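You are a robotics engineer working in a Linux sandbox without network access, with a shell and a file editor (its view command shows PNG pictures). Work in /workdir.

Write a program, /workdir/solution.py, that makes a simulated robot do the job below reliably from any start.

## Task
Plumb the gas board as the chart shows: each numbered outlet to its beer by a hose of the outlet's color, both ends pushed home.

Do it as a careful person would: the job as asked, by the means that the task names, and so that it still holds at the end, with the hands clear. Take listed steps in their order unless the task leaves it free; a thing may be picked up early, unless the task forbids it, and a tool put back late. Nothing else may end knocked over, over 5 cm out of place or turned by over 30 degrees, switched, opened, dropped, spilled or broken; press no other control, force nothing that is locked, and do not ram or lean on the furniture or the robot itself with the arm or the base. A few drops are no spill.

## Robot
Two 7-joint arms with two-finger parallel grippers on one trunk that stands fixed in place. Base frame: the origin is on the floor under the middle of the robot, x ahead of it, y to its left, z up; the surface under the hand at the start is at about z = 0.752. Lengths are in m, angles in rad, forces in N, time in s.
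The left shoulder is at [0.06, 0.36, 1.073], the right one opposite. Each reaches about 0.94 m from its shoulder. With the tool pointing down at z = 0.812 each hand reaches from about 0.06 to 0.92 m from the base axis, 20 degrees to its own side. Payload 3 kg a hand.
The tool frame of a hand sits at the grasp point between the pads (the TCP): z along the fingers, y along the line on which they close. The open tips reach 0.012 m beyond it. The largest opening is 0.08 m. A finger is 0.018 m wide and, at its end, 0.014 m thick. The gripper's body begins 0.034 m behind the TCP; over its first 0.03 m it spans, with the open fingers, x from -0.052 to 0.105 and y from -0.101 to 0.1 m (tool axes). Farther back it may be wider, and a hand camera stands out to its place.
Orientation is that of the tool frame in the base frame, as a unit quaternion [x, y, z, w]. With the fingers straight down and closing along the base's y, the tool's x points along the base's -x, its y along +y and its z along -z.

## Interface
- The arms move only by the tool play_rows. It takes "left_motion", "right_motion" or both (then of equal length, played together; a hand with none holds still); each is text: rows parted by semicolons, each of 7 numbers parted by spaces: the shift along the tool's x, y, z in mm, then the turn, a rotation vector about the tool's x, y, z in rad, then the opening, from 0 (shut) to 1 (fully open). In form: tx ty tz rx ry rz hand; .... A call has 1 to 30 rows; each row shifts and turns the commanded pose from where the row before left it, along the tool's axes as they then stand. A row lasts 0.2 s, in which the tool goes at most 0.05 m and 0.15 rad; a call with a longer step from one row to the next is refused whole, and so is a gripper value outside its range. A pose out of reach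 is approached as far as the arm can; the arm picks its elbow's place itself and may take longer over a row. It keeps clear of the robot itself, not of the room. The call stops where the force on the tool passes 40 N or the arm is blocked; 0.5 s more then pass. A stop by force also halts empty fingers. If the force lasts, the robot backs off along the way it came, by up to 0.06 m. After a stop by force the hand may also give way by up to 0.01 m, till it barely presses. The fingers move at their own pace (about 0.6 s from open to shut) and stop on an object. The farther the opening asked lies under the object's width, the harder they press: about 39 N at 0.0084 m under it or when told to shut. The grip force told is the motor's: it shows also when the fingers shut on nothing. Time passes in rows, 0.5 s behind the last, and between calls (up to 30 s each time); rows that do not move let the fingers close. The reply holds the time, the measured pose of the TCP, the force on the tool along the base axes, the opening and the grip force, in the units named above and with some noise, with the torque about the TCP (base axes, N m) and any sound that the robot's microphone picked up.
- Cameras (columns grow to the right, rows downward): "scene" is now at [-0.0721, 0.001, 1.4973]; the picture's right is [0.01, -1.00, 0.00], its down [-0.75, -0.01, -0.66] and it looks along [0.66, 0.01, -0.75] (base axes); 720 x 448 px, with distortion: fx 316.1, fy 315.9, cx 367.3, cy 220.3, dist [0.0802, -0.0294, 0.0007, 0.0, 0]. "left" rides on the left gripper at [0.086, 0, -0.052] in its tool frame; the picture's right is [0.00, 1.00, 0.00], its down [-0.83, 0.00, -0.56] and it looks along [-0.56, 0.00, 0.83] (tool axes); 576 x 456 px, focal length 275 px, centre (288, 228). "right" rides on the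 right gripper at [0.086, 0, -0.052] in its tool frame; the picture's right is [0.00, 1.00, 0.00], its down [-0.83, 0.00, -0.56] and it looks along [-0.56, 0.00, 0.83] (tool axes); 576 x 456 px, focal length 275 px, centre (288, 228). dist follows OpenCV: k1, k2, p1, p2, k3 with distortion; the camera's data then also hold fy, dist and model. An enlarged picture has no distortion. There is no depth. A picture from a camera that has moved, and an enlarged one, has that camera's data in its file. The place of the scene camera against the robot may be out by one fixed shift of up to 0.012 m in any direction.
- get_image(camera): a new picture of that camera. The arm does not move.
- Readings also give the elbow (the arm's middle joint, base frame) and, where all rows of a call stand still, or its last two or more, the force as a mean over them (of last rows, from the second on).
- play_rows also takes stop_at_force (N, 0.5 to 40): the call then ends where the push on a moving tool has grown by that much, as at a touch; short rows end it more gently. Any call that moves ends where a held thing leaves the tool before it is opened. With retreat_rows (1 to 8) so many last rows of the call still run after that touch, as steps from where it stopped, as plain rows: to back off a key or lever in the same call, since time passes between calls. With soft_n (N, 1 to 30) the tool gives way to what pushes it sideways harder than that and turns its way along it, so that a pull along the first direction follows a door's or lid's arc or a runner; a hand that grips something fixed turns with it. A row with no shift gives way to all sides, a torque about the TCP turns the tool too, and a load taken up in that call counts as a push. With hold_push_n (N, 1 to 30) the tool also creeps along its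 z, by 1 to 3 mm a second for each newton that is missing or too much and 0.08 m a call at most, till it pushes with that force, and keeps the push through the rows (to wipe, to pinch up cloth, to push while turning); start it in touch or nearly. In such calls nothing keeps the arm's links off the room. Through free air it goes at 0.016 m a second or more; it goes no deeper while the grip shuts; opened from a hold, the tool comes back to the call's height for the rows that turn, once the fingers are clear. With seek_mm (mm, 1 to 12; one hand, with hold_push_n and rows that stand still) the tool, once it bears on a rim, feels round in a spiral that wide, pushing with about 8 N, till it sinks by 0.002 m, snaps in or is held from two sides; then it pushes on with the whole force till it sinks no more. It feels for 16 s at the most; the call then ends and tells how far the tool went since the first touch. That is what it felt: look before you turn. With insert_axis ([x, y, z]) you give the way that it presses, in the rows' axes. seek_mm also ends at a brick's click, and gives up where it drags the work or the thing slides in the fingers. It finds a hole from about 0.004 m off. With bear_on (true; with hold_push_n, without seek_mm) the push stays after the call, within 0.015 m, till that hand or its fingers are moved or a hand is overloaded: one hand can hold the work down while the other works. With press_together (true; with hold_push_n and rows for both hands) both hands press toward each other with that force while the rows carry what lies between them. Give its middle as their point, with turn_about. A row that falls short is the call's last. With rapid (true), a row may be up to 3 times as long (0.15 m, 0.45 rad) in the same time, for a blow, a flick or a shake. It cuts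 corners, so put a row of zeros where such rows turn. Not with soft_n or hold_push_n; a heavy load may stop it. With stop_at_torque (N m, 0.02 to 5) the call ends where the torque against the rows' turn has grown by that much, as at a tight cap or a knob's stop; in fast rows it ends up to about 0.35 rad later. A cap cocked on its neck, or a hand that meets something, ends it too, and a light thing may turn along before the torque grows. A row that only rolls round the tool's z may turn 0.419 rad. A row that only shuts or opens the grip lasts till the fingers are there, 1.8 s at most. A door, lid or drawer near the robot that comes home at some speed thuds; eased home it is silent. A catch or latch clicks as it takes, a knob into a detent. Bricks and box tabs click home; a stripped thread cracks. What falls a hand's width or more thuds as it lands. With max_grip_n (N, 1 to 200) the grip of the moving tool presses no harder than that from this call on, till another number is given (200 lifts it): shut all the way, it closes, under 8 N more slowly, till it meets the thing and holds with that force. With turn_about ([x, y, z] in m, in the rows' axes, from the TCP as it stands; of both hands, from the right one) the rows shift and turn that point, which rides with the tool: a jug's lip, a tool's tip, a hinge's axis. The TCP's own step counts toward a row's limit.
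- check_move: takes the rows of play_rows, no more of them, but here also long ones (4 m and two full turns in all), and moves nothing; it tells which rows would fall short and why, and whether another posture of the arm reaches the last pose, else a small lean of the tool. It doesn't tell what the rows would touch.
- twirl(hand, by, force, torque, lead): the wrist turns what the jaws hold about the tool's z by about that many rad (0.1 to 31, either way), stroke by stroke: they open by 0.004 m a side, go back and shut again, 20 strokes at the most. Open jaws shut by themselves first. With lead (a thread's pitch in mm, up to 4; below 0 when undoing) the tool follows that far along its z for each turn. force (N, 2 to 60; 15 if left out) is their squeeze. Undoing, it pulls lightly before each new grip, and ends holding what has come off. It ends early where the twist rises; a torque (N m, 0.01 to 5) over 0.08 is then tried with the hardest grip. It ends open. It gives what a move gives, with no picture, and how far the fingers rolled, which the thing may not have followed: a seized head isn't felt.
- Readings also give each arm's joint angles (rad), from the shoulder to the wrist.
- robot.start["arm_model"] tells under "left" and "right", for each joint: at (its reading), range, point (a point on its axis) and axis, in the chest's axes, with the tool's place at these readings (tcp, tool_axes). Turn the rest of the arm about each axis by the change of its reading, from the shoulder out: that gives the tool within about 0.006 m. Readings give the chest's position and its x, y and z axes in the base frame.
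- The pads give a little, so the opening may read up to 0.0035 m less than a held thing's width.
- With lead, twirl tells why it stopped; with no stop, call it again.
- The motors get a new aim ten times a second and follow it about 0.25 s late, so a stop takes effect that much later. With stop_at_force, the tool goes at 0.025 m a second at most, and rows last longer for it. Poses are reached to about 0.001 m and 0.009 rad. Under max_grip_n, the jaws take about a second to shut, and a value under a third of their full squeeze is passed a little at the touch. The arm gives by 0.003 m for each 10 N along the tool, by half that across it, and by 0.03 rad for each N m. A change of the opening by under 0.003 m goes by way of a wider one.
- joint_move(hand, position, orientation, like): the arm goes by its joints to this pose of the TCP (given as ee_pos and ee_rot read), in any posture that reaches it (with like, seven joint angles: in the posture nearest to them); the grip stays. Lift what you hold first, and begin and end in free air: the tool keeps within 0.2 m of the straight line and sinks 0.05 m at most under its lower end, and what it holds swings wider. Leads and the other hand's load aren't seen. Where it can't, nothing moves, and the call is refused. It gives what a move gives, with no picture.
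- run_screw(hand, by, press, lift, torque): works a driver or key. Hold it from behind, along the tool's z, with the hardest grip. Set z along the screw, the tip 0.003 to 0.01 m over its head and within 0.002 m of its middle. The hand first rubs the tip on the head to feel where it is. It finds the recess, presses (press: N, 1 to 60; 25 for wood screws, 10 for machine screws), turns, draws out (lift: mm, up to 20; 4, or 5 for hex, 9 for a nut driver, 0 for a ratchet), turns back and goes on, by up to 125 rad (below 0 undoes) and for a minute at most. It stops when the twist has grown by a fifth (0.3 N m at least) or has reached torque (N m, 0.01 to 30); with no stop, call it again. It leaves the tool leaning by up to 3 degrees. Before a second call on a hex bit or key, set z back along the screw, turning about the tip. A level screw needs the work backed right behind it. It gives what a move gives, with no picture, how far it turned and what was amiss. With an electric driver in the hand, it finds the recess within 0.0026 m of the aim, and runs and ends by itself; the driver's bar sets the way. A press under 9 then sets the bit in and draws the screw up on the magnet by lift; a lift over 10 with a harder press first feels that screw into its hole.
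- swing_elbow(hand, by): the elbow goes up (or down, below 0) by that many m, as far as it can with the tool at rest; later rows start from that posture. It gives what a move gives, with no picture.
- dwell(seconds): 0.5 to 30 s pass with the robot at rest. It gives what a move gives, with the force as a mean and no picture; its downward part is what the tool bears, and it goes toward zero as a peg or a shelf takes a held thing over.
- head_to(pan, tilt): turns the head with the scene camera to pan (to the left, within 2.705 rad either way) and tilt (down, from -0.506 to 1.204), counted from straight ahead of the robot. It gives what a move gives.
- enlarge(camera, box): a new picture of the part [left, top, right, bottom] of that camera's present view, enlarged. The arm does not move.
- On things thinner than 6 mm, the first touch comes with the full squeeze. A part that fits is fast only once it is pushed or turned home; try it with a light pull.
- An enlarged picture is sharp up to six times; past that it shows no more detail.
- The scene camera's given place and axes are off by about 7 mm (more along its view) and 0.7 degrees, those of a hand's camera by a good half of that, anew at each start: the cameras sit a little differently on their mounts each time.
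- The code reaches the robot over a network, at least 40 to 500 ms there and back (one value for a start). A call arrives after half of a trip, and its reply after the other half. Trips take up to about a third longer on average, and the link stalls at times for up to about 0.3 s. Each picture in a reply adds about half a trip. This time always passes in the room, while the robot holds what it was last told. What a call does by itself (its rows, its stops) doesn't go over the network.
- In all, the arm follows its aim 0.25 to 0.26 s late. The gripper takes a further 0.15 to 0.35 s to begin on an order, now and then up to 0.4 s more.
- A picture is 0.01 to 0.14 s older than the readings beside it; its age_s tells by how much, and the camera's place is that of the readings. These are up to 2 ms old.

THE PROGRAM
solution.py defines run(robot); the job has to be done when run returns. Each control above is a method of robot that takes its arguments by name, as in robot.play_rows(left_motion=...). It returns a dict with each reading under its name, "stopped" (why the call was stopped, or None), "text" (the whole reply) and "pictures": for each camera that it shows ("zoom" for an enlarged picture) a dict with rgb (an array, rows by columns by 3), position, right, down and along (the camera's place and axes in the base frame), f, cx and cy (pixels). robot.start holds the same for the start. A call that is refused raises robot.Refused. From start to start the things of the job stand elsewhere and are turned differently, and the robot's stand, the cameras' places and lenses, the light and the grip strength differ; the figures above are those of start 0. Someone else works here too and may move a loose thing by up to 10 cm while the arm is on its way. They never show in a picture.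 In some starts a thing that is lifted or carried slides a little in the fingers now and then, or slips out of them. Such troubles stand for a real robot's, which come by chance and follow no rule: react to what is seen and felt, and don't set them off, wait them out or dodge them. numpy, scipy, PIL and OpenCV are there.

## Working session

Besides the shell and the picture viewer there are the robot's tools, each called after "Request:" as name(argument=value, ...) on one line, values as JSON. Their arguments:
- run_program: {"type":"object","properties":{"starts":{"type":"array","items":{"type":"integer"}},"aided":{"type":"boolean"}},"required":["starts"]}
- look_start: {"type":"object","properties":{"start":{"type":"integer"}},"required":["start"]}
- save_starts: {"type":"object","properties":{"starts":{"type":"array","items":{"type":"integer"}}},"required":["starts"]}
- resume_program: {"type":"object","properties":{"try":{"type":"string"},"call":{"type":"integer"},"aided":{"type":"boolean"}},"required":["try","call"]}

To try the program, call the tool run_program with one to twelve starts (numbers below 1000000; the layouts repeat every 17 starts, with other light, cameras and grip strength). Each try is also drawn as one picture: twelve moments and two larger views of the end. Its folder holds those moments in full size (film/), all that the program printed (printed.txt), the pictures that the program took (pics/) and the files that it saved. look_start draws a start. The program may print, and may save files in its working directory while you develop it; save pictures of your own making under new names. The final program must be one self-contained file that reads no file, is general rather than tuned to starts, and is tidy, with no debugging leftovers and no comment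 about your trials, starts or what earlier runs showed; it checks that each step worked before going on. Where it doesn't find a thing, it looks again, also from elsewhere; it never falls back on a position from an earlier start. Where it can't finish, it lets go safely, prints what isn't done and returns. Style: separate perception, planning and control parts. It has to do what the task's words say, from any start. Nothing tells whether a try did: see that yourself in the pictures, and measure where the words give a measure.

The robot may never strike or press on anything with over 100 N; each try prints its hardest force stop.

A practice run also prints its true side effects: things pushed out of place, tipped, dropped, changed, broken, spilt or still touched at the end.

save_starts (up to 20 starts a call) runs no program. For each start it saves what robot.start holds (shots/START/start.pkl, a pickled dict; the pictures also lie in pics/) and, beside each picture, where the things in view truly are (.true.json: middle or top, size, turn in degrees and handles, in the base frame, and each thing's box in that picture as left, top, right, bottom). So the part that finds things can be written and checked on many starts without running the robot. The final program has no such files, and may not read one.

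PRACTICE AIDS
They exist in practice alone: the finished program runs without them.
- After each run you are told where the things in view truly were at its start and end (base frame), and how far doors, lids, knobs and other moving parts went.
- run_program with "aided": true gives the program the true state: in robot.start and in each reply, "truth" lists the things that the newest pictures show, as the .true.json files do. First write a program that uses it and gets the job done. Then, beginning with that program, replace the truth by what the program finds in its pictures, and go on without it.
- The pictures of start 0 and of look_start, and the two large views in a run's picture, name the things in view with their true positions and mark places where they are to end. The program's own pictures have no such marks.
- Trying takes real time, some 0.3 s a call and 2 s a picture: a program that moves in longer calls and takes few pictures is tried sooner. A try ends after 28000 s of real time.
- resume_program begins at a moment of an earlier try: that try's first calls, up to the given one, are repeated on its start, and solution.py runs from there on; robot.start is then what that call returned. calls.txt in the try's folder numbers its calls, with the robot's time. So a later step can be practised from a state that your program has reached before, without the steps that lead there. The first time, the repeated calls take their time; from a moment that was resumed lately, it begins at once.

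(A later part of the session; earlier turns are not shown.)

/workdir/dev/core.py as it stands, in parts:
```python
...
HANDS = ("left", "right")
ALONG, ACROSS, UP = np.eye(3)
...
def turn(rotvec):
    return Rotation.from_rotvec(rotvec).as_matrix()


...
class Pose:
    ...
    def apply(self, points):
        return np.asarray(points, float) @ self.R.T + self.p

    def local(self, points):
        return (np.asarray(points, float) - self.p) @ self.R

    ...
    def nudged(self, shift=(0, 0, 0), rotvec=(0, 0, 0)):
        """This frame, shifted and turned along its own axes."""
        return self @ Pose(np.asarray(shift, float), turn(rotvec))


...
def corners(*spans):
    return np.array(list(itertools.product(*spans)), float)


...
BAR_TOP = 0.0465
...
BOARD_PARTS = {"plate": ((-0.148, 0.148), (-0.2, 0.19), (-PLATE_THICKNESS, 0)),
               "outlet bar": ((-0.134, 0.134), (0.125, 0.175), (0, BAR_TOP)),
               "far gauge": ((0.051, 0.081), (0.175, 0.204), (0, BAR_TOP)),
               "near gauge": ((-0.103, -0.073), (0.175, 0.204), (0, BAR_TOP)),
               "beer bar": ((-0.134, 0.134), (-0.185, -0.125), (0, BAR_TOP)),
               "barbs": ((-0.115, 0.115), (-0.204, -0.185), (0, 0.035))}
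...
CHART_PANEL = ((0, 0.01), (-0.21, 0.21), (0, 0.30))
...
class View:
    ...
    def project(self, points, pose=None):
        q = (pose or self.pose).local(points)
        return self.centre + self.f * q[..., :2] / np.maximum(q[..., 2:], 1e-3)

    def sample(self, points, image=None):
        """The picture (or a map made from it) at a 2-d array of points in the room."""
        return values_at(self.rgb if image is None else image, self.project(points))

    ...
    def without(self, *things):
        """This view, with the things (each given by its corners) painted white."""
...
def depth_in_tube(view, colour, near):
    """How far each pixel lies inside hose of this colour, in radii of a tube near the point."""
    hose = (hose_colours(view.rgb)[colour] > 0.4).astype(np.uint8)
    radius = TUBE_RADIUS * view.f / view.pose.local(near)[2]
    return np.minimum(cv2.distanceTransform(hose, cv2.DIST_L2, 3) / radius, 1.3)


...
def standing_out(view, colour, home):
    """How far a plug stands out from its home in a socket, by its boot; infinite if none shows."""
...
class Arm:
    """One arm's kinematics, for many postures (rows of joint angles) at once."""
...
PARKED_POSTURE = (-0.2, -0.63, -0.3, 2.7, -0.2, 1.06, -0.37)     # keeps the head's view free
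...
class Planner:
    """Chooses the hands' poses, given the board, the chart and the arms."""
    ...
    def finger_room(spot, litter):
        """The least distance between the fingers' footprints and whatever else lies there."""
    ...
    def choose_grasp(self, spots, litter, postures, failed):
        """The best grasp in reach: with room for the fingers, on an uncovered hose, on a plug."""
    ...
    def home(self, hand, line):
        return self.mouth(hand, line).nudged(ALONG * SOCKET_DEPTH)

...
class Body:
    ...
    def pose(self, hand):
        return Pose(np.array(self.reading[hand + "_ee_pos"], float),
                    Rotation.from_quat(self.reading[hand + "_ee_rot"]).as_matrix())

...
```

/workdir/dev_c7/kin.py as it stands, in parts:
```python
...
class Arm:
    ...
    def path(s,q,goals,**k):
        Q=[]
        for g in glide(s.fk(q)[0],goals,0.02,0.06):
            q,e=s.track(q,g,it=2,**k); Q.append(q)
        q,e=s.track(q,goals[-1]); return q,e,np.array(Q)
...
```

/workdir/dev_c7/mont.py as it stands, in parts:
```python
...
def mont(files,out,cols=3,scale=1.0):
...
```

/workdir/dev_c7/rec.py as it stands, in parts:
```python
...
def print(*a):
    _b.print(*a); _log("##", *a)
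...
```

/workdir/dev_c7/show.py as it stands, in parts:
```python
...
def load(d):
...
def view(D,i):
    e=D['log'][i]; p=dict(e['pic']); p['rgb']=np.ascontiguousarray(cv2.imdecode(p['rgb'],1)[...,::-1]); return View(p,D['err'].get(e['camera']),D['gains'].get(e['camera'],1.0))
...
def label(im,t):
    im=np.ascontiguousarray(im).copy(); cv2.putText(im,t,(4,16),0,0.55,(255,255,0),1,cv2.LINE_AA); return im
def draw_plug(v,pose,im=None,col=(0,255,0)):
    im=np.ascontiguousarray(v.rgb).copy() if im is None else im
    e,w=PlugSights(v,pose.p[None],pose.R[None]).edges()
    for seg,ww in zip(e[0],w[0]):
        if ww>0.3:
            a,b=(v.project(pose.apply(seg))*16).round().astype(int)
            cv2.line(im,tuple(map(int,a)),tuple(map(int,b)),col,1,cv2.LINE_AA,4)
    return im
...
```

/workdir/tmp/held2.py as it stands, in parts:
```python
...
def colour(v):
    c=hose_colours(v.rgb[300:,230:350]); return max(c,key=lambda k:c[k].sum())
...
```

View /workdir/tmp/m.png

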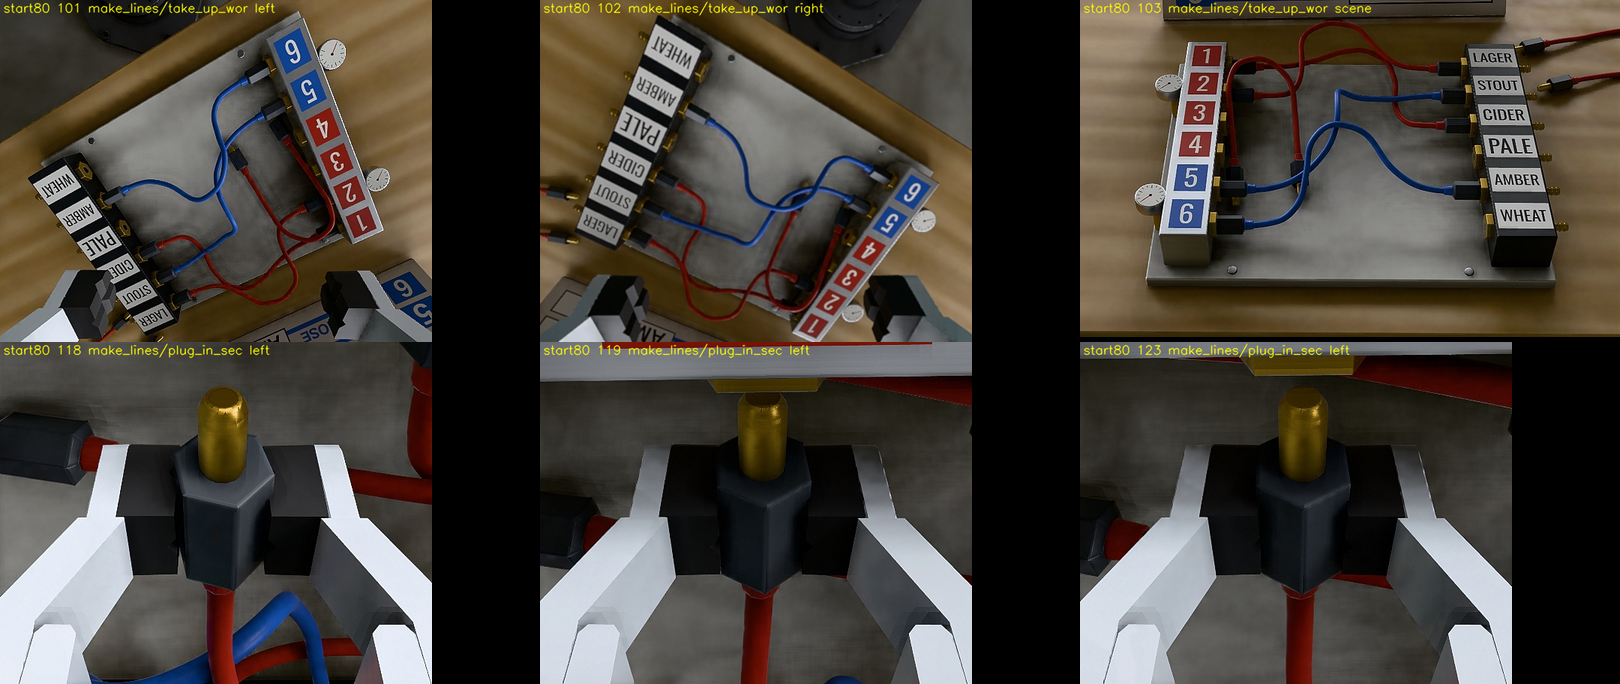

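```bash
cd /workdir; cat dev/show.py; cat dev/p2_view.py | sed -n 1,110p; for d in runs/*; do n=$(grep -c "search_board/look_closely" $d/log.txt 2>/dev/null); if [ "$n" != 0 ] && [ -n "$n" ]; then echo $d $n; fi; done; nproc; ls tmp
```

```text
import sys,pickle; sys.path.insert(0,'/workdir/dev')
from core import *
from mont import mont
np.set_printoptions(precision=4,suppress=True,linewidth=220)
def load(d):
    D=pickle.load(open(f'/workdir/runs/{d}/D.pkl','rb'))
    for k in ('board','chart'):
        if D.get(k) is not None: D[k]=Pose(*D[k])
    if 'gains' not in D:
        D['gains']={}; g={}
        if D.get('board') is not None:
            for cam in ('scene','left','right'):
                i=[k for k,e in enumerate(D['log']) if e['camera']==cam][1 if cam=='scene' else 0]
                g[cam]=white_gains(view(D,i),D['board'])
        D['gains']=g
    return D
def view(D,i):
    e=D['log'][i]; p=dict(e['pic']); p['rgb']=np.ascontiguousarray(cv2.imdecode(p['rgb'],1)[...,::-1]); return View(p,D['err'].get(e['camera']),D['gains'].get(e['camera'],1.0))
def tool(D,i,h):
    r=D['log'][i]['reading']; return Pose(np.array(r[h+'_ee_pos']),Rotation.from_quat(r[h+'_ee_rot']).as_matrix())
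def label(im,t):
    im=np.ascontiguousarray(im).copy(); cv2.putText(im,t,(4,16),0,0.55,(255,255,0),1,cv2.LINE_AA); return im
def draw_plug(v,pose,im=None,col=(0,255,0)):
    im=np.ascontiguousarray(v.rgb).copy() if im is None else im
    e,w=PlugSights(v,pose.p[None],pose.R[None]).edges()
    for seg,ww in zip(e[0],w[0]):
        if ww>0.3:
            a,b=(v.project(pose.apply(seg))*16).round().astype(int)
            cv2.line(im,tuple(map(int,a)),tuple(map(int,b)),col,1,cv2.LINE_AA,4)
    return im
def true_plugs(truth):
    out=[]
    for t in truth or []:
        if 'plug' in t['name']:
            h=np.radians(t['yaw']+90); R=turn(UP*h)@turn([0,np.radians(90-t['tilt']),0])
            out.append(Plug(Pose(np.array(t['centre'])-0.0025*R[:,0],R),t['name'].split()[0],t['tilt']))
    return out
if __name__=='__main__':
    D=load(sys.argv[1]); L=D['log']
    if len(sys.argv)==2:
        print([(i,e['tag'],e['camera']) for i,e in enumerate(L)])
    else:
        idx=[int(a) for a in sys.argv[4:]]
        mont([label(view(D,i).rgb,f"{i} {L[i]['tag'][:30]} {L[i]['camera']}") for i in idx],'/workdir/tmp/m.png',int(sys.argv[2]),float(sys.argv[3]))


# ----------------------------------------------------------------------------------------------
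# Perception: pictures
# ----------------------------------------------------------------------------------------------

class View:
    """A picture without distortion, and the pose of its camera (right, down, along)."""

    def __init__(self, picture, mount_error=None, gains=1.0):
        self.rgb = np.clip(picture["rgb"] * gains, 0, 255).round().astype(np.uint8)
        axes = np.array([picture[k] for k in ("right", "down", "along")], float).T
        self.told = Pose(np.array(picture["position"], float),
                         Rotation.from_matrix(axes).as_matrix())
        self.pose = self.told if mount_error is None else self.told.nudged(*mount_error)
        self.f = picture["f"]
        self.centre = np.array([picture["cx"], picture["cy"]]) - 0.5

    def project(self, points, pose=None):
        q = (pose or self.pose).local(points)
        return self.centre + self.f * q[..., :2] / np.maximum(q[..., 2:], 1e-3)

    def sample(self, points, image=None):
        """The picture (or a map made from it) at a 2-d array of points in the room."""
        return values_at(self.rgb if image is None else image, self.project(points))

    def around(self, point, radius, step):
        """The part of the picture about a point, scaled so that a pixel there spans a step."""
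        part, size = copy.copy(self), int(2 * radius / step)
        part.f = self.pose.local(point)[2] / step
        scale = part.f / self.f
        shift = size / 2 - scale * self.project(point)
        part.centre = scale * self.centre + shift
        smooth = self.rgb if scale > 0.7 else cv2.blur(self.rgb, (int(0.5 / scale) * 2 + 1,) * 2)
        part.rgb = cv2.warpAffine(smooth, np.column_stack([scale * np.eye(2), shift]), (size, size),
                                  borderMode=cv2.BORDER_REPLICATE)
        return part

    def without(self, *things):
        """This view, with the things (each given by its corners) painted white."""
        rest = copy.copy(self)
        rest.rgb = np.array(self.rgb, order="C")
        for points in things:
            hull = cv2.convexHull(self.project(points).round().astype(np.int32))
            cv2.fillConvexPoly(rest.rgb, hull, (255, 255, 255))
        return rest


class Grid:
    """A level grid over the table: rows along x, columns along y."""

    def __init__(self, low, high, step):
        self.low, self.step = np.asarray(low, float)[:2], step
        self.axes = [np.arange(a, b, step) for a, b in zip(low[:2], high[:2])]

    def points(self, z):
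        x, y = np.meshgrid(*self.axes, indexing="ij")
        return np.stack([x, y, np.full_like(x, z)], -1)

    def place(self, cell):
        return self.low + self.step * np.asarray(cell, float)


def ramp(x, low, high):
    return np.clip((x - low) / (high - low), 0, 1).astype(np.float32)


def hose_colours(rgb):
    """How red and how blue each pixel is, from 0 to 1."""
    r, g, b = np.moveaxis(rgb.astype(np.float32), -1, 0) + 8
    return {"red": ramp((r - g) / r, 0.40, 0.60) * ramp((g - b) / (abs(r - b) + 1), 0.40, 0.25),
            "blue": ramp((b - r) / b, 0.25, 0.50)}


def values_at(image, pixels):
    pixels = pixels.astype(np.float32)
    return cv2.remap(image, pixels[..., 0], pixels[..., 1], cv2.INTER_LINEAR)


def climb(score, mean, scatter, counts):
    """Raise a score by rounds of random tries, each drawn from the best of the round before."""
    random = np.random.default_rng(0)
    for count in counts:
        tried = mean + random.standard_normal((count, len(mean))) @ scatter.T
        gains = tried[np.argsort(-score(tried))[:20]] - mean
        mean = mean + gains.mean(0)
        scatter = np.linalg.cholesky(gains.T @ gains / len(gains) + 0.1 * scatter @ scatter.T)
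    return mean, scatter


def box_mean(image, step, x, y, half_x, half_y):
    """At each cell of a grid's image, the mean over a box whose middle lies x, y from the cell."""
    size = [2 * round(half / step - 0.5) + 1 for half in (half_y, half_x)]
    return np.roll(cv2.blur(image, size), (-round(x / step), -round(y / step)), (0, 1))


# ----------------------------------------------------------------------------------------------
# Perception: the board, and the cameras' true places
# ----------------------------------------------------------------------------------------------

def label_strength(rgb, bar):
    """High on a bar's labels (coloured for outlets, white for beers) and low around them."""
    c = rgb.astype(np.float32) + 10
    if bar == BEERS:
        return np.sqrt(c.min(-1) / 255)
    yellow = np.clip(np.minimum(c[..., 0], c[..., 1]) - c[..., 2], 0, None)
    return (abs(c[..., 0] - c[..., 2]) - yellow) / c.max(-1)


def label_borders(strength, step, bar, band):
runs/014_start49 70
runs/014_start54 5
runs/014_start55 5
runs/020_start68 66
runs/020_start71 3
runs/020_start74 3
runs/020_start77 5
runs/021_start68 26
runs/021_start80 27
runs/021_start83 2
runs/021_start87 2
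2
a.png
a.py
b.png
b.py
ba.pkl
c.png
c.py
c1.py
c2.out
c2.py
c3.py
c4.py
c5.py
core_new.py
d.py
drop1.py
drop2.py
drop3.py
e.py
f.py
g.py
h.py
h4.py
h5.py
h6.py
hang.py
hang2.py
hang3.py
held2.py
held3.py
held4.py
held5.py
held_011.pkl
held_eval.py
holds.py
k.py
keep_solution.py
lint.py
m.png
meet.py
prof
pull.py
reach2.py
s.py
sc0.png
sc1.png
sc2.png
seat.py
stats.pkl
stats.py
surv.py
surv2.py
tidy.py
v.py
```

```bash
cd /workdir; cat > tmp/dropset.py <<'E'
import sys,pickle; sys.path.insert(0,'/workdir/dev')
from show import *
PAIRS=[(0,2,'red'),(1,0,'red'),(2,5,'red'),(3,3,'red'),(4,1,'blue'),(5,4,'blue')]
out=[]
for r in sys.argv[1:]:
    D=load(r); L=D['log']; last=None; n=0
    plan=Planner(None,D['board'],D['chart'])
    for i,e in enumerate(L):
        if 'search_board' in e['tag'] and e['camera']=='scene':
            truth=e['truth'] or []
            key=tuple(tuple(np.round(t['centre'],2)) for t in truth if 'plug' in t['name'])
            n = n+1 if key==last else 0
            last=key
            if n>=3: continue
            j=max(k for k in range(i) if 'check_sockets/look_at_board' in L[k]['tag'])
            v=view(D,j); seated=[]
            for a,b,c in PAIRS:
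                line=type('L',(),dict(sockets=(a,b)))
                homes=[plan.home(h,line) for h in HANDS]
                if all(standing_out(v,c,h)<0.006 for h in homes): seated+=[(c,h) for h in homes]
            loose=[t for t in truth if 'plug' in t['name'] and all(np.linalg.norm(np.array(t['centre'])-plan.home(h,type('L',(),dict(sockets=(a,b)))).p)>0.008 for h in HANDS for a,b,c in PAIRS) and abs(D['board'].local(t['centre'])[1])<0.22]
            out.append(dict(run=r,i=i,n=n,views=[view(D,k) for k in (i-2,i-1,i)],board=D['board'],chart=D['chart'],seated=seated,loose=loose,reading=e['reading']))
            print(len(out)-1,r,i,n,len(seated),[(t['name'][:4],t['centre']) for t in loose],flush=True)
pickle.dump(out,open('tmp/dropset.pkl','wb'))
E
python3 tmp/dropset.py 014_start49 014_start54 014_start55 020_start68 020_start71 020_start74 020_start77 021_start68 021_start80 021_start83 021_start87
```

```text
0 014_start49 25 0 0 []
1 014_start49 60 0 4 [('blue', [0.59, 0.092, 0.761]), ('blue', [0.565, 0.012, 0.764])]
2 014_start49 79 0 6 []
3 014_start49 82 1 6 []
4 014_start49 118 0 10 [('red ', [0.653, -0.007, 0.764]), ('red ', [0.656, -0.031, 0.762])]
5 014_start49 121 1 10 [('red ', [0.653, -0.007, 0.764]), ('red ', [0.656, -0.031, 0.762])]
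6 014_start49 126 2 10 [('red ', [0.653, -0.007, 0.764]), ('red ', [0.656, -0.031, 0.762])]
7 014_start54 25 0 0 []
8 014_start54 65 0 4 [('blue', [0.541, 0.021, 0.766]), ('blue', [0.555, -0.026, 0.765])]
9 014_start54 84 0 6 []
10 014_start54 87 1 6 []
11 014_start54 123 0 10 [('red ', [0.571, -0.057, 0.778]), ('red ', [0.574, -0.041, 0.786])]
12 014_start55 25 0 0 []
13 014_start55 60 0 4 [('red ', [0.566, -0.062, 0.763]), ('red ', [0.573, -0.02, 0.762])]
14 014_start55 79 0 6 []
15 014_start55 82 1 6 []
16 014_start55 123 0 10 [('blue', [0.563, 0.052, 0.779]), ('blue', [0.572, 0.029, 0.785])]
17 020_start68 62 0 4 []
18 020_start68 65 1 4 []
19 020_start68 108 0 8 [('red ', [0.572, 0.076, 0.763]), ('red ', [0.578, 0.018, 0.793])]
20 020_start68 135 0 10 []
21 020_start68 138 1 10 []
22 020_start68 143 2 10 []
23 020_start71 62 0 4 []
24 020_start71 65 1 4 []
25 020_start71 111 0 6 [('red ', [0.554, 0.001, 0.767]), ('red ', [0.569, -0.019, 0.767])]
26 020_start74 62 0 4 []
27 020_start74 65 1 4 []
28 020_start74 113 0 8 [('red ', [0.486, -0.019, 0.752]), ('red ', [0.481, -0.071, 0.75])]
29 020_start77 62 0 4 []
30 020_start77 65 1 4 []
31 020_start77 112 0 8 [('red ', [0.591, 0.005, 0.801]), ('red ', [0.573, -0.019, 0.787])]
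32 020_start77 118 0 8 [('red ', [0.592, 0.002, 0.8]), ('red ', [0.575, -0.017, 0.784])]
33 020_start77 137 0 8 [('red ', [0.721, -0.044, 0.769]), ('red ', [0.68, -0.042, 0.774])]
34 021_start68 44 0 2 []
35 021_start68 107 0 8 [('red ', [0.569, 0.09, 0.763]), ('red ', [0.568, 0.031, 0.762])]
36 021_start68 123 0 10 [('red ', [0.575, 0.089, 0.761]), ('red ', [0.575, 0.031, 0.762])]
37 021_start68 131 1 10 [('red ', [0.575, 0.089, 0.761]), ('red ', [0.575, 0.031, 0.762])]
38 021_start68 139 2 10 [('red ', [0.575, 0.089, 0.761]), ('red ', [0.575, 0.031, 0.762])]
39 021_start80 44 0 2 [('red ', [0.797, -0.249, 0.748])]
40 021_start80 103 0 8 [('red ', [0.569, 0.084, 0.763]), ('red ', [0.579, 0.02, 0.762]), ('red ', [0.797, -0.249, 0.748])]
41 021_start80 106 1 8 [('red ', [0.569, 0.084, 0.763]), ('red ', [0.579, 0.02, 0.762]), ('red ', [0.797, -0.249, 0.748])]
42 021_start80 168 0 10 [('red ', [0.549, 0.072, 0.764]), ('red ', [0.565, 0.015, 0.762])]
43 021_start80 176 1 10 [('red ', [0.549, 0.072, 0.764]), ('red ', [0.565, 0.015, 0.762])]
44 021_start80 184 2 10 [('red ', [0.549, 0.072, 0.764]), ('red ', [0.565, 0.015, 0.762])]
45 021_start83 44 0 2 [('red ', [0.634, 0.012, 0.763]), ('red ', [0.59, -0.011, 0.761])]
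46 021_start83 104 0 6 [('red ', [0.574, -0.065, 0.765]), ('red ', [0.573, -0.031, 0.785])]
47 021_start87 44 0 2 [('red ', [0.671, 0.047, 0.763]), ('red ', [0.598, -0.033, 0.761])]
48 021_start87 103 0 8 [('red ', [0.668, 0.044, 0.763]), ('red ', [0.584, -0.028, 0.763])]
```

```bash
cd /workdir; cat > tmp/dropeval.py <<'E'
import sys,pickle,time; sys.path.insert(0,'/workdir/dev')
from show import *
import core
S=pickle.load(open('/workdir/tmp/dropset.pkl','rb'))
start=pickle.load(open('/workdir/shots/0/start.pkl','rb'))
arms={h:Arm(start,h) for h in HANDS}
def prep(e):
    board=e['board']; plan=Planner(arms,board,e['chart'])
    labels = board.apply(corners(*BOARD_PARTS["outlet bar"][:2], (BAR_TOP,)))
    views=[v.without(labels, e['chart'].apply(corners(*CHART_PANEL))) for v in e['views']]
    low, high = board.apply([[-0.23, -0.25, -0.008], [0.2, 0.25, 0.09]])
    return plan,views,low,high,[h for c,h in e['seated']]
def draw(e,spots,grasp,k):
    ims=[]
    for v in e['views']:
        im=np.ascontiguousarray(v.rgb).copy()
        for s in spots:
            if s.on_plug: draw_plug(v,s.pose,im)
            else: cv2.circle(im,tuple(map(int,v.project(s.pose.p).round())),2,(255,255,0),-1)
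        if grasp: cv2.circle(im,tuple(map(int,v.project(grasp.spot.pose.p).round())),9,(0,255,255),2)
        ims.append(label(im,f"{k}"))
    return ims
def evaluate(k,fn):
    e=S[k]; plan,views,low,high,seated=prep(e); t=time.time()
    spots,litter=fn(views,low,high,seated); t1=time.time()
    g=plan.choose_grasp(spots,litter,{h:np.array(PARKED_POSTURE) for h in HANDS},[])
    def err(p): return min([np.linalg.norm(p.apply([0.0025,0,0])-t['centre']) for t in e['loose']],default=np.nan)*1000
    print(k,e['run'],e['i'],f"{t1-t:.1f}s {time.time()-t1:.1f}s",[(s.colour[0],np.round(s.pose.p,3).tolist(),round(err(s.pose),1)) for s in spots if s.on_plug],len(spots),'GRASP',g and (g.hand,g.spot.on_plug,np.round(g.spot.pose.p,3),round(g.spot.from_end,3),round(plan.finger_room(g.spot,litter),4)),flush=True)
    return draw(e,spots,g,k)
if __name__=='__main__':
    ims=[]
    for k in map(int,sys.argv[1].split(',')): ims+=evaluate(k,survey_in_depth)
    mont(ims,sys.argv[2] if len(sys.argv)>2 else '/workdir/tmp/m.png',3,0.8)
E
python3 tmp/dropeval.py 4,5,6,19,35,36,40,41,42 tmp/m.png &
python3 tmp/dropeval.py 1,8,11,13,16,25,28,31,32,33,45,46,47,48 tmp/m2.png; wait
```

```text
1 014_start49 60 8.6s 0.2s [('b', [0.593, 0.091, 0.76], np.float64(1.0)), ('b', [0.568, 0.011, 0.764], np.float64(0.9))] 38 GRASP ('left', True, array([0.568, 0.011, 0.764]), 0.0, np.float64(0.0068))
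4 014_start49 118 11.1s 0.0s [] 0 GRASP None
8 014_start54 65 7.7s 0.1s [('b', [0.558, -0.026, 0.766], np.float64(0.9)), ('b', [0.543, 0.022, 0.767], np.float64(0.3))] 26 GRASP ('left', True, array([ 0.558, -0.026,  0.766]), 0.0, np.float64(0.0131))
5 014_start49 121 10.1s 0.0s [] 0 GRASP None
11 014_start54 123 9.9s 0.1s [('r', [0.571, -0.041, 0.785], np.float64(1.2))] 19 GRASP ('left', False, array([ 0.511, -0.029,  0.778]), np.float64(0.062), np.float64(0.0102))
6 014_start49 126 9.6s 0.0s [] 0 GRASP None
13 014_start55 60 9.2s 0.2s [('r', [0.569, -0.062, 0.763], np.float64(1.0)), ('r', [0.575, -0.02, 0.762], np.float64(0.4))] 38 GRASP ('left', True, array([ 0.569, -0.062,  0.763]), 0.0, np.float64(0.0049))
19 020_start68 108 9.5s 0.1s [('r', [0.582, 0.018, 0.792], np.float64(2.1))] 1 GRASP ('left', True, array([0.582, 0.018, 0.792]), 0.0, np.float64(0.0))
16 014_start55 123 10.6s 0.2s [('b', [0.575, 0.03, 0.784], np.float64(1.2))] 19 GRASP ('left', True, array([0.575, 0.03 , 0.784]), 0.0, np.float64(0.0))
35 021_start68 107 10.6s 0.2s [('r', [0.729, -0.275, 0.746], np.float64(344.2))] 3 GRASP ('right', True, array([ 0.729, -0.275,  0.746]), 0.0, np.float64(0.0033))
25 020_start71 111 8.9s 0.2s [('r', [0.556, 0.002, 0.768], np.float64(0.7)), ('r', [0.572, -0.019, 0.768], np.float64(1.0)), ('r', [0.551, -0.192, 0.782], np.float64(177.1))] 41 GRASP ('right', True, array([ 0.551, -0.192,  0.782]), 0.0, np.float64(0.02))
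36 021_start68 123 9.3s 0.1s [('r', [0.58, 0.09, 0.759], np.float64(3.4))] 4 GRASP None
28 020_start74 113 9.2s 0.2s [('r', [0.489, -0.02, 0.752], np.float64(0.8)), ('r', [0.484, -0.071, 0.75], np.float64(1.0))] 38 GRASP ('left', True, array([ 0.484, -0.071,  0.75 ]), 0.0, np.float64(0.0128))
40 021_start80 103 10.5s 0.0s [] 0 GRASP None
31 020_start77 112 9.5s 0.1s [('r', [0.576, -0.019, 0.786], np.float64(1.2))] 3 GRASP ('left', True, array([ 0.576, -0.019,  0.786]), 0.0, np.float64(0.0))
41 021_start80 106 10.2s 0.0s [] 0 GRASP None
32 020_start77 118 8.3s 0.1s [('r', [0.578, -0.018, 0.784], np.float64(1.0))] 3 GRASP ('left', True, array([ 0.578, -0.018,  0.784]), 0.0, np.float64(0.0))
42 021_start80 168 6.1s 0.0s [] 0 GRASP None
33 020_start77 137 6.6s 0.2s [('r', [0.68, -0.044, 0.774], np.float64(0.8)), ('r', [0.722, -0.047, 0.767], np.float64(1.9))] 38 GRASP ('right', True, array([ 0.68 , -0.044,  0.774]), 0.0, np.float64(0.0))
45 021_start83 44 5.0s 0.1s [('r', [0.588, -0.009, 0.761], np.float64(0.8)), ('r', [0.633, 0.015, 0.764], np.float64(1.0))] 38 GRASP ('left', True, array([ 0.588, -0.009,  0.761]), 0.0, np.float64(0.01))
46 021_start83 104 6.1s 0.1s [('r', [0.578, -0.032, 0.784], np.float64(2.8)), ('r', [0.576, -0.065, 0.767], np.float64(0.6))] 38 GRASP ('left', True, array([ 0.578, -0.032,  0.784]), 0.0, np.float64(0.0))
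47 021_start87 44 4.8s 0.1s [('r', [0.597, -0.03, 0.761], np.float64(0.7)), ('r', [0.669, 0.049, 0.763], np.float64(0.6))] 31 GRASP ('left', True, array([ 0.597, -0.03 ,  0.761]), 0.0, np.float64(0.02))
48 021_start87 103 6.0s 0.1s [('r', [0.583, -0.025, 0.764], np.float64(1.3)), ('r', [0.666, 0.047, 0.763], np.float64(1.8))] 29 GRASP ('left', False, array([0.529, 0.077, 0.807]), np.float64(0.125), np.float64(0.008))
```

View /workdir/tmp/m.png

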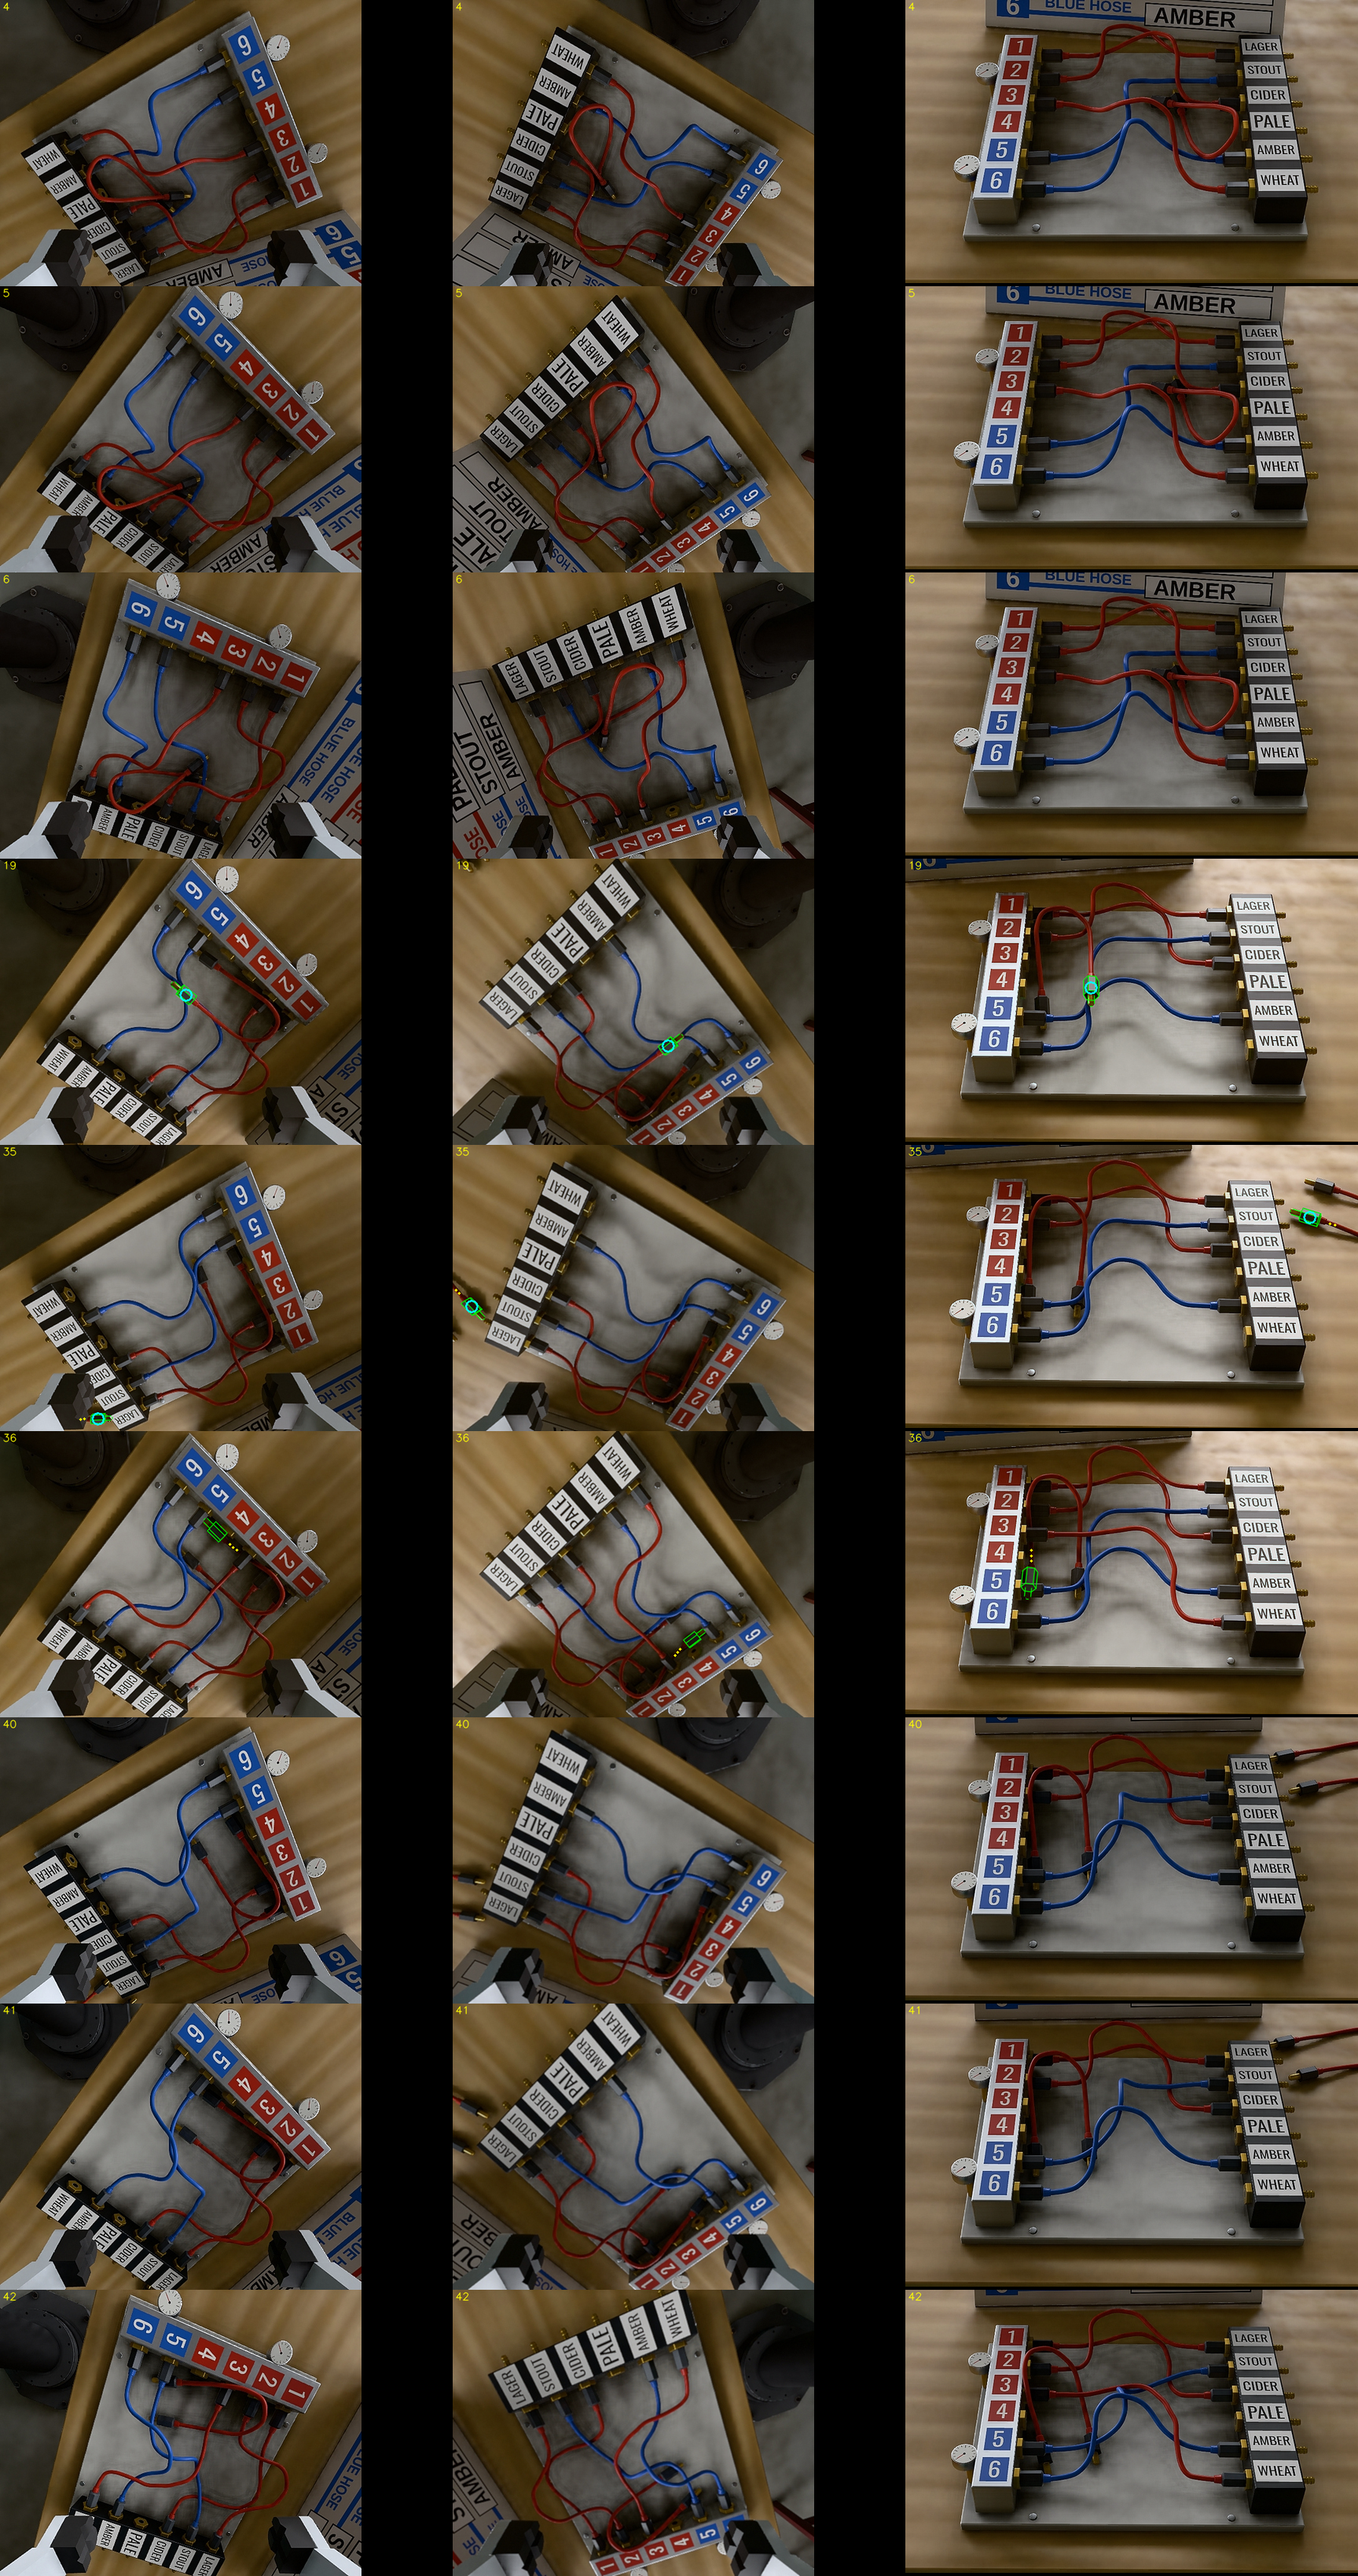

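```bash
cd /workdir; cat > tmp/trace1.py <<'E'
import sys; sys.path.insert(0,'/workdir/tmp')
from dropeval import *
STEP=0.007
def course(views, depths, start, count, width=40):
    """beam"""
    bends = turn(corners((0,), *[np.linspace(-0.45, 0.45, 7)] * 2))
    bendcost=(corners((0,), *[np.linspace(-0.45, 0.45, 7)] * 2)**2).sum(1)
    paths, axes, gains = start.p[None,None], start.R[None], np.zeros(1)
    best=(0,paths[0])
    for _ in range(count):
        R=(axes[:,None]@bends).reshape(-1,3,3); parent=np.arange(len(R))//len(bends)
        pts=paths[parent,-1:]+R[:,None,:,0]*STEP*np.array([[0.5],[1]])
        inside=np.mean([v.sample(pts,d) for v,d in zip(views,depths)],(0,2))
        g=gains[parent]+np.minimum(inside,1)-THR-BEND*np.tile(bendcost,len(axes))
        order=np.argsort(-g)[:400]
        keep=order[np.sort(np.unique((pts[order,1]/0.0015).round(),axis=0,return_index=True)[1])][:width]
        paths,axes,gains=np.concatenate([paths[parent[keep]],pts[keep,1:]],1),R[keep],g[keep]
        if gains[0]>best[0]: best=(gains[0],paths[0])
        if gains[0]<best[0]-1.5: break
    return best[1]
THR,BEND=0.5,1.0
if __name__=='__main__':
    ims=[]
    for k in map(int,sys.argv[1].split(',')):
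        e=S[k]; plan,views,low,high,seated=prep(e); t=time.time()
        out=[np.ascontiguousarray(v.rgb).copy() for v in e['views']]
        res=[]
        for n,(c,h) in enumerate(e['seated']):
            depths=[depth_in_tube(v,c,(low+high)/2) for v in views]
            P=course(views,depths,h.nudged(-ALONG*0.02,UP*np.pi),45)
            mate=e['seated'][n^1][1].apply([-0.02,0,0]); d=np.linalg.norm(P-mate,axis=1)
            res.append((len(P),int(d.argmin()),round(d.min()*1000)))
            for v,im in zip(views,out):
                for p in v.project(P): cv2.circle(im,tuple(map(int,p.round())),2,(255,255,0) if n%2 else (0,255,0),-1)
        print(k,round(time.time()-t,1),res)
        ims+=[label(im,str(k)) for im in out]
    mont(ims,'/workdir/tmp/m.png',3,0.8)
E
python3 tmp/trace1.py 4,5,6,19,35,36,40,41,42,11,16,20,21,31,33,46,48; python3 tmp/trace1.py 4,35,42 >/dev/null
```

```text
4 1.0 [(46, 20, 149), (46, 25, 134), (41, 11, 140), (46, 10, 146), (42, 40, 2), (43, 41, 4), (18, 16, 141), (45, 24, 112), (33, 32, 59), (21, 7, 154)]
5 0.9 [(46, 19, 147), (46, 25, 135), (17, 12, 140), (46, 10, 145), (42, 40, 3), (42, 40, 2), (17, 16, 139), (46, 31, 89), (43, 41, 4), (43, 41, 2)]
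6 0.9 [(32, 31, 88), (46, 44, 46), (46, 36, 47), (46, 14, 143), (42, 40, 3), (43, 41, 3), (17, 16, 140), (43, 42, 5), (42, 41, 4), (43, 41, 4)]
19 0.7 [(33, 12, 153), (38, 21, 134), (42, 41, 2), (45, 10, 144), (34, 14, 173), (23, 22, 115), (29, 10, 143), (24, 23, 107)]
35 0.7 [(23, 14, 149), (46, 44, 44), (37, 7, 153), (46, 37, 37), (46, 41, 3), (46, 37, 44), (46, 45, 133), (43, 41, 4)]
36 0.9 [(30, 29, 87), (46, 43, 44), (46, 6, 156), (43, 41, 2), (42, 41, 2), (43, 41, 1), (36, 20, 109), (46, 25, 105), (46, 45, 133), (43, 41, 4)]
40 0.7 [(46, 28, 87), (10, 9, 153), (42, 41, 3), (43, 41, 5), (43, 41, 4), (43, 41, 2), (46, 21, 126), (46, 41, 4)]
41 0.7 [(31, 28, 89), (46, 40, 8), (42, 41, 2), (43, 41, 4), (43, 41, 0), (43, 41, 3), (46, 22, 126), (43, 41, 4)]
42 0.9 [(32, 31, 59), (44, 41, 5), (43, 41, 3), (43, 41, 1), (42, 41, 2), (43, 41, 1), (30, 27, 109), (43, 41, 2), (43, 41, 3), (43, 41, 4)]
11 0.9 [(45, 19, 141), (41, 17, 145), (46, 12, 141), (46, 13, 146), (46, 40, 4), (43, 41, 3), (46, 30, 96), (6, 5, 196), (46, 40, 5), (46, 31, 90)]
16 0.8 [(45, 28, 89), (40, 39, 14), (46, 29, 95), (46, 16, 121), (42, 41, 3), (46, 35, 49), (46, 9, 143), (36, 35, 41), (15, 14, 157), (11, 10, 178)]
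20 0.9 [(31, 29, 89), (43, 41, 1), (42, 41, 1), (46, 11, 145), (42, 40, 4), (43, 40, 4), (36, 20, 110), (46, 36, 42), (42, 41, 2), (43, 41, 4)]
21 0.9 [(31, 30, 88), (41, 21, 134), (46, 35, 52), (30, 10, 145), (42, 41, 3), (46, 40, 4), (46, 17, 152), (25, 24, 104), (36, 9, 143), (46, 41, 4)]
31 0.7 [(30, 29, 87), (46, 21, 139), (42, 41, 4), (43, 41, 3), (43, 42, 3), (41, 36, 42), (42, 41, 2), (34, 33, 49)]
33 0.7 [(46, 22, 125), (46, 13, 146), (42, 41, 4), (43, 41, 2), (46, 20, 111), (16, 15, 159), (46, 40, 5), (46, 40, 6)]
46 0.5 [(46, 42, 5), (42, 14, 137), (33, 32, 63), (46, 37, 43), (40, 10, 142), (43, 41, 4)]
48 0.7 [(46, 28, 89), (46, 20, 139), (46, 11, 143), (46, 29, 45), (46, 40, 7), (46, 35, 47), (46, 45, 134), (41, 29, 76)]
```

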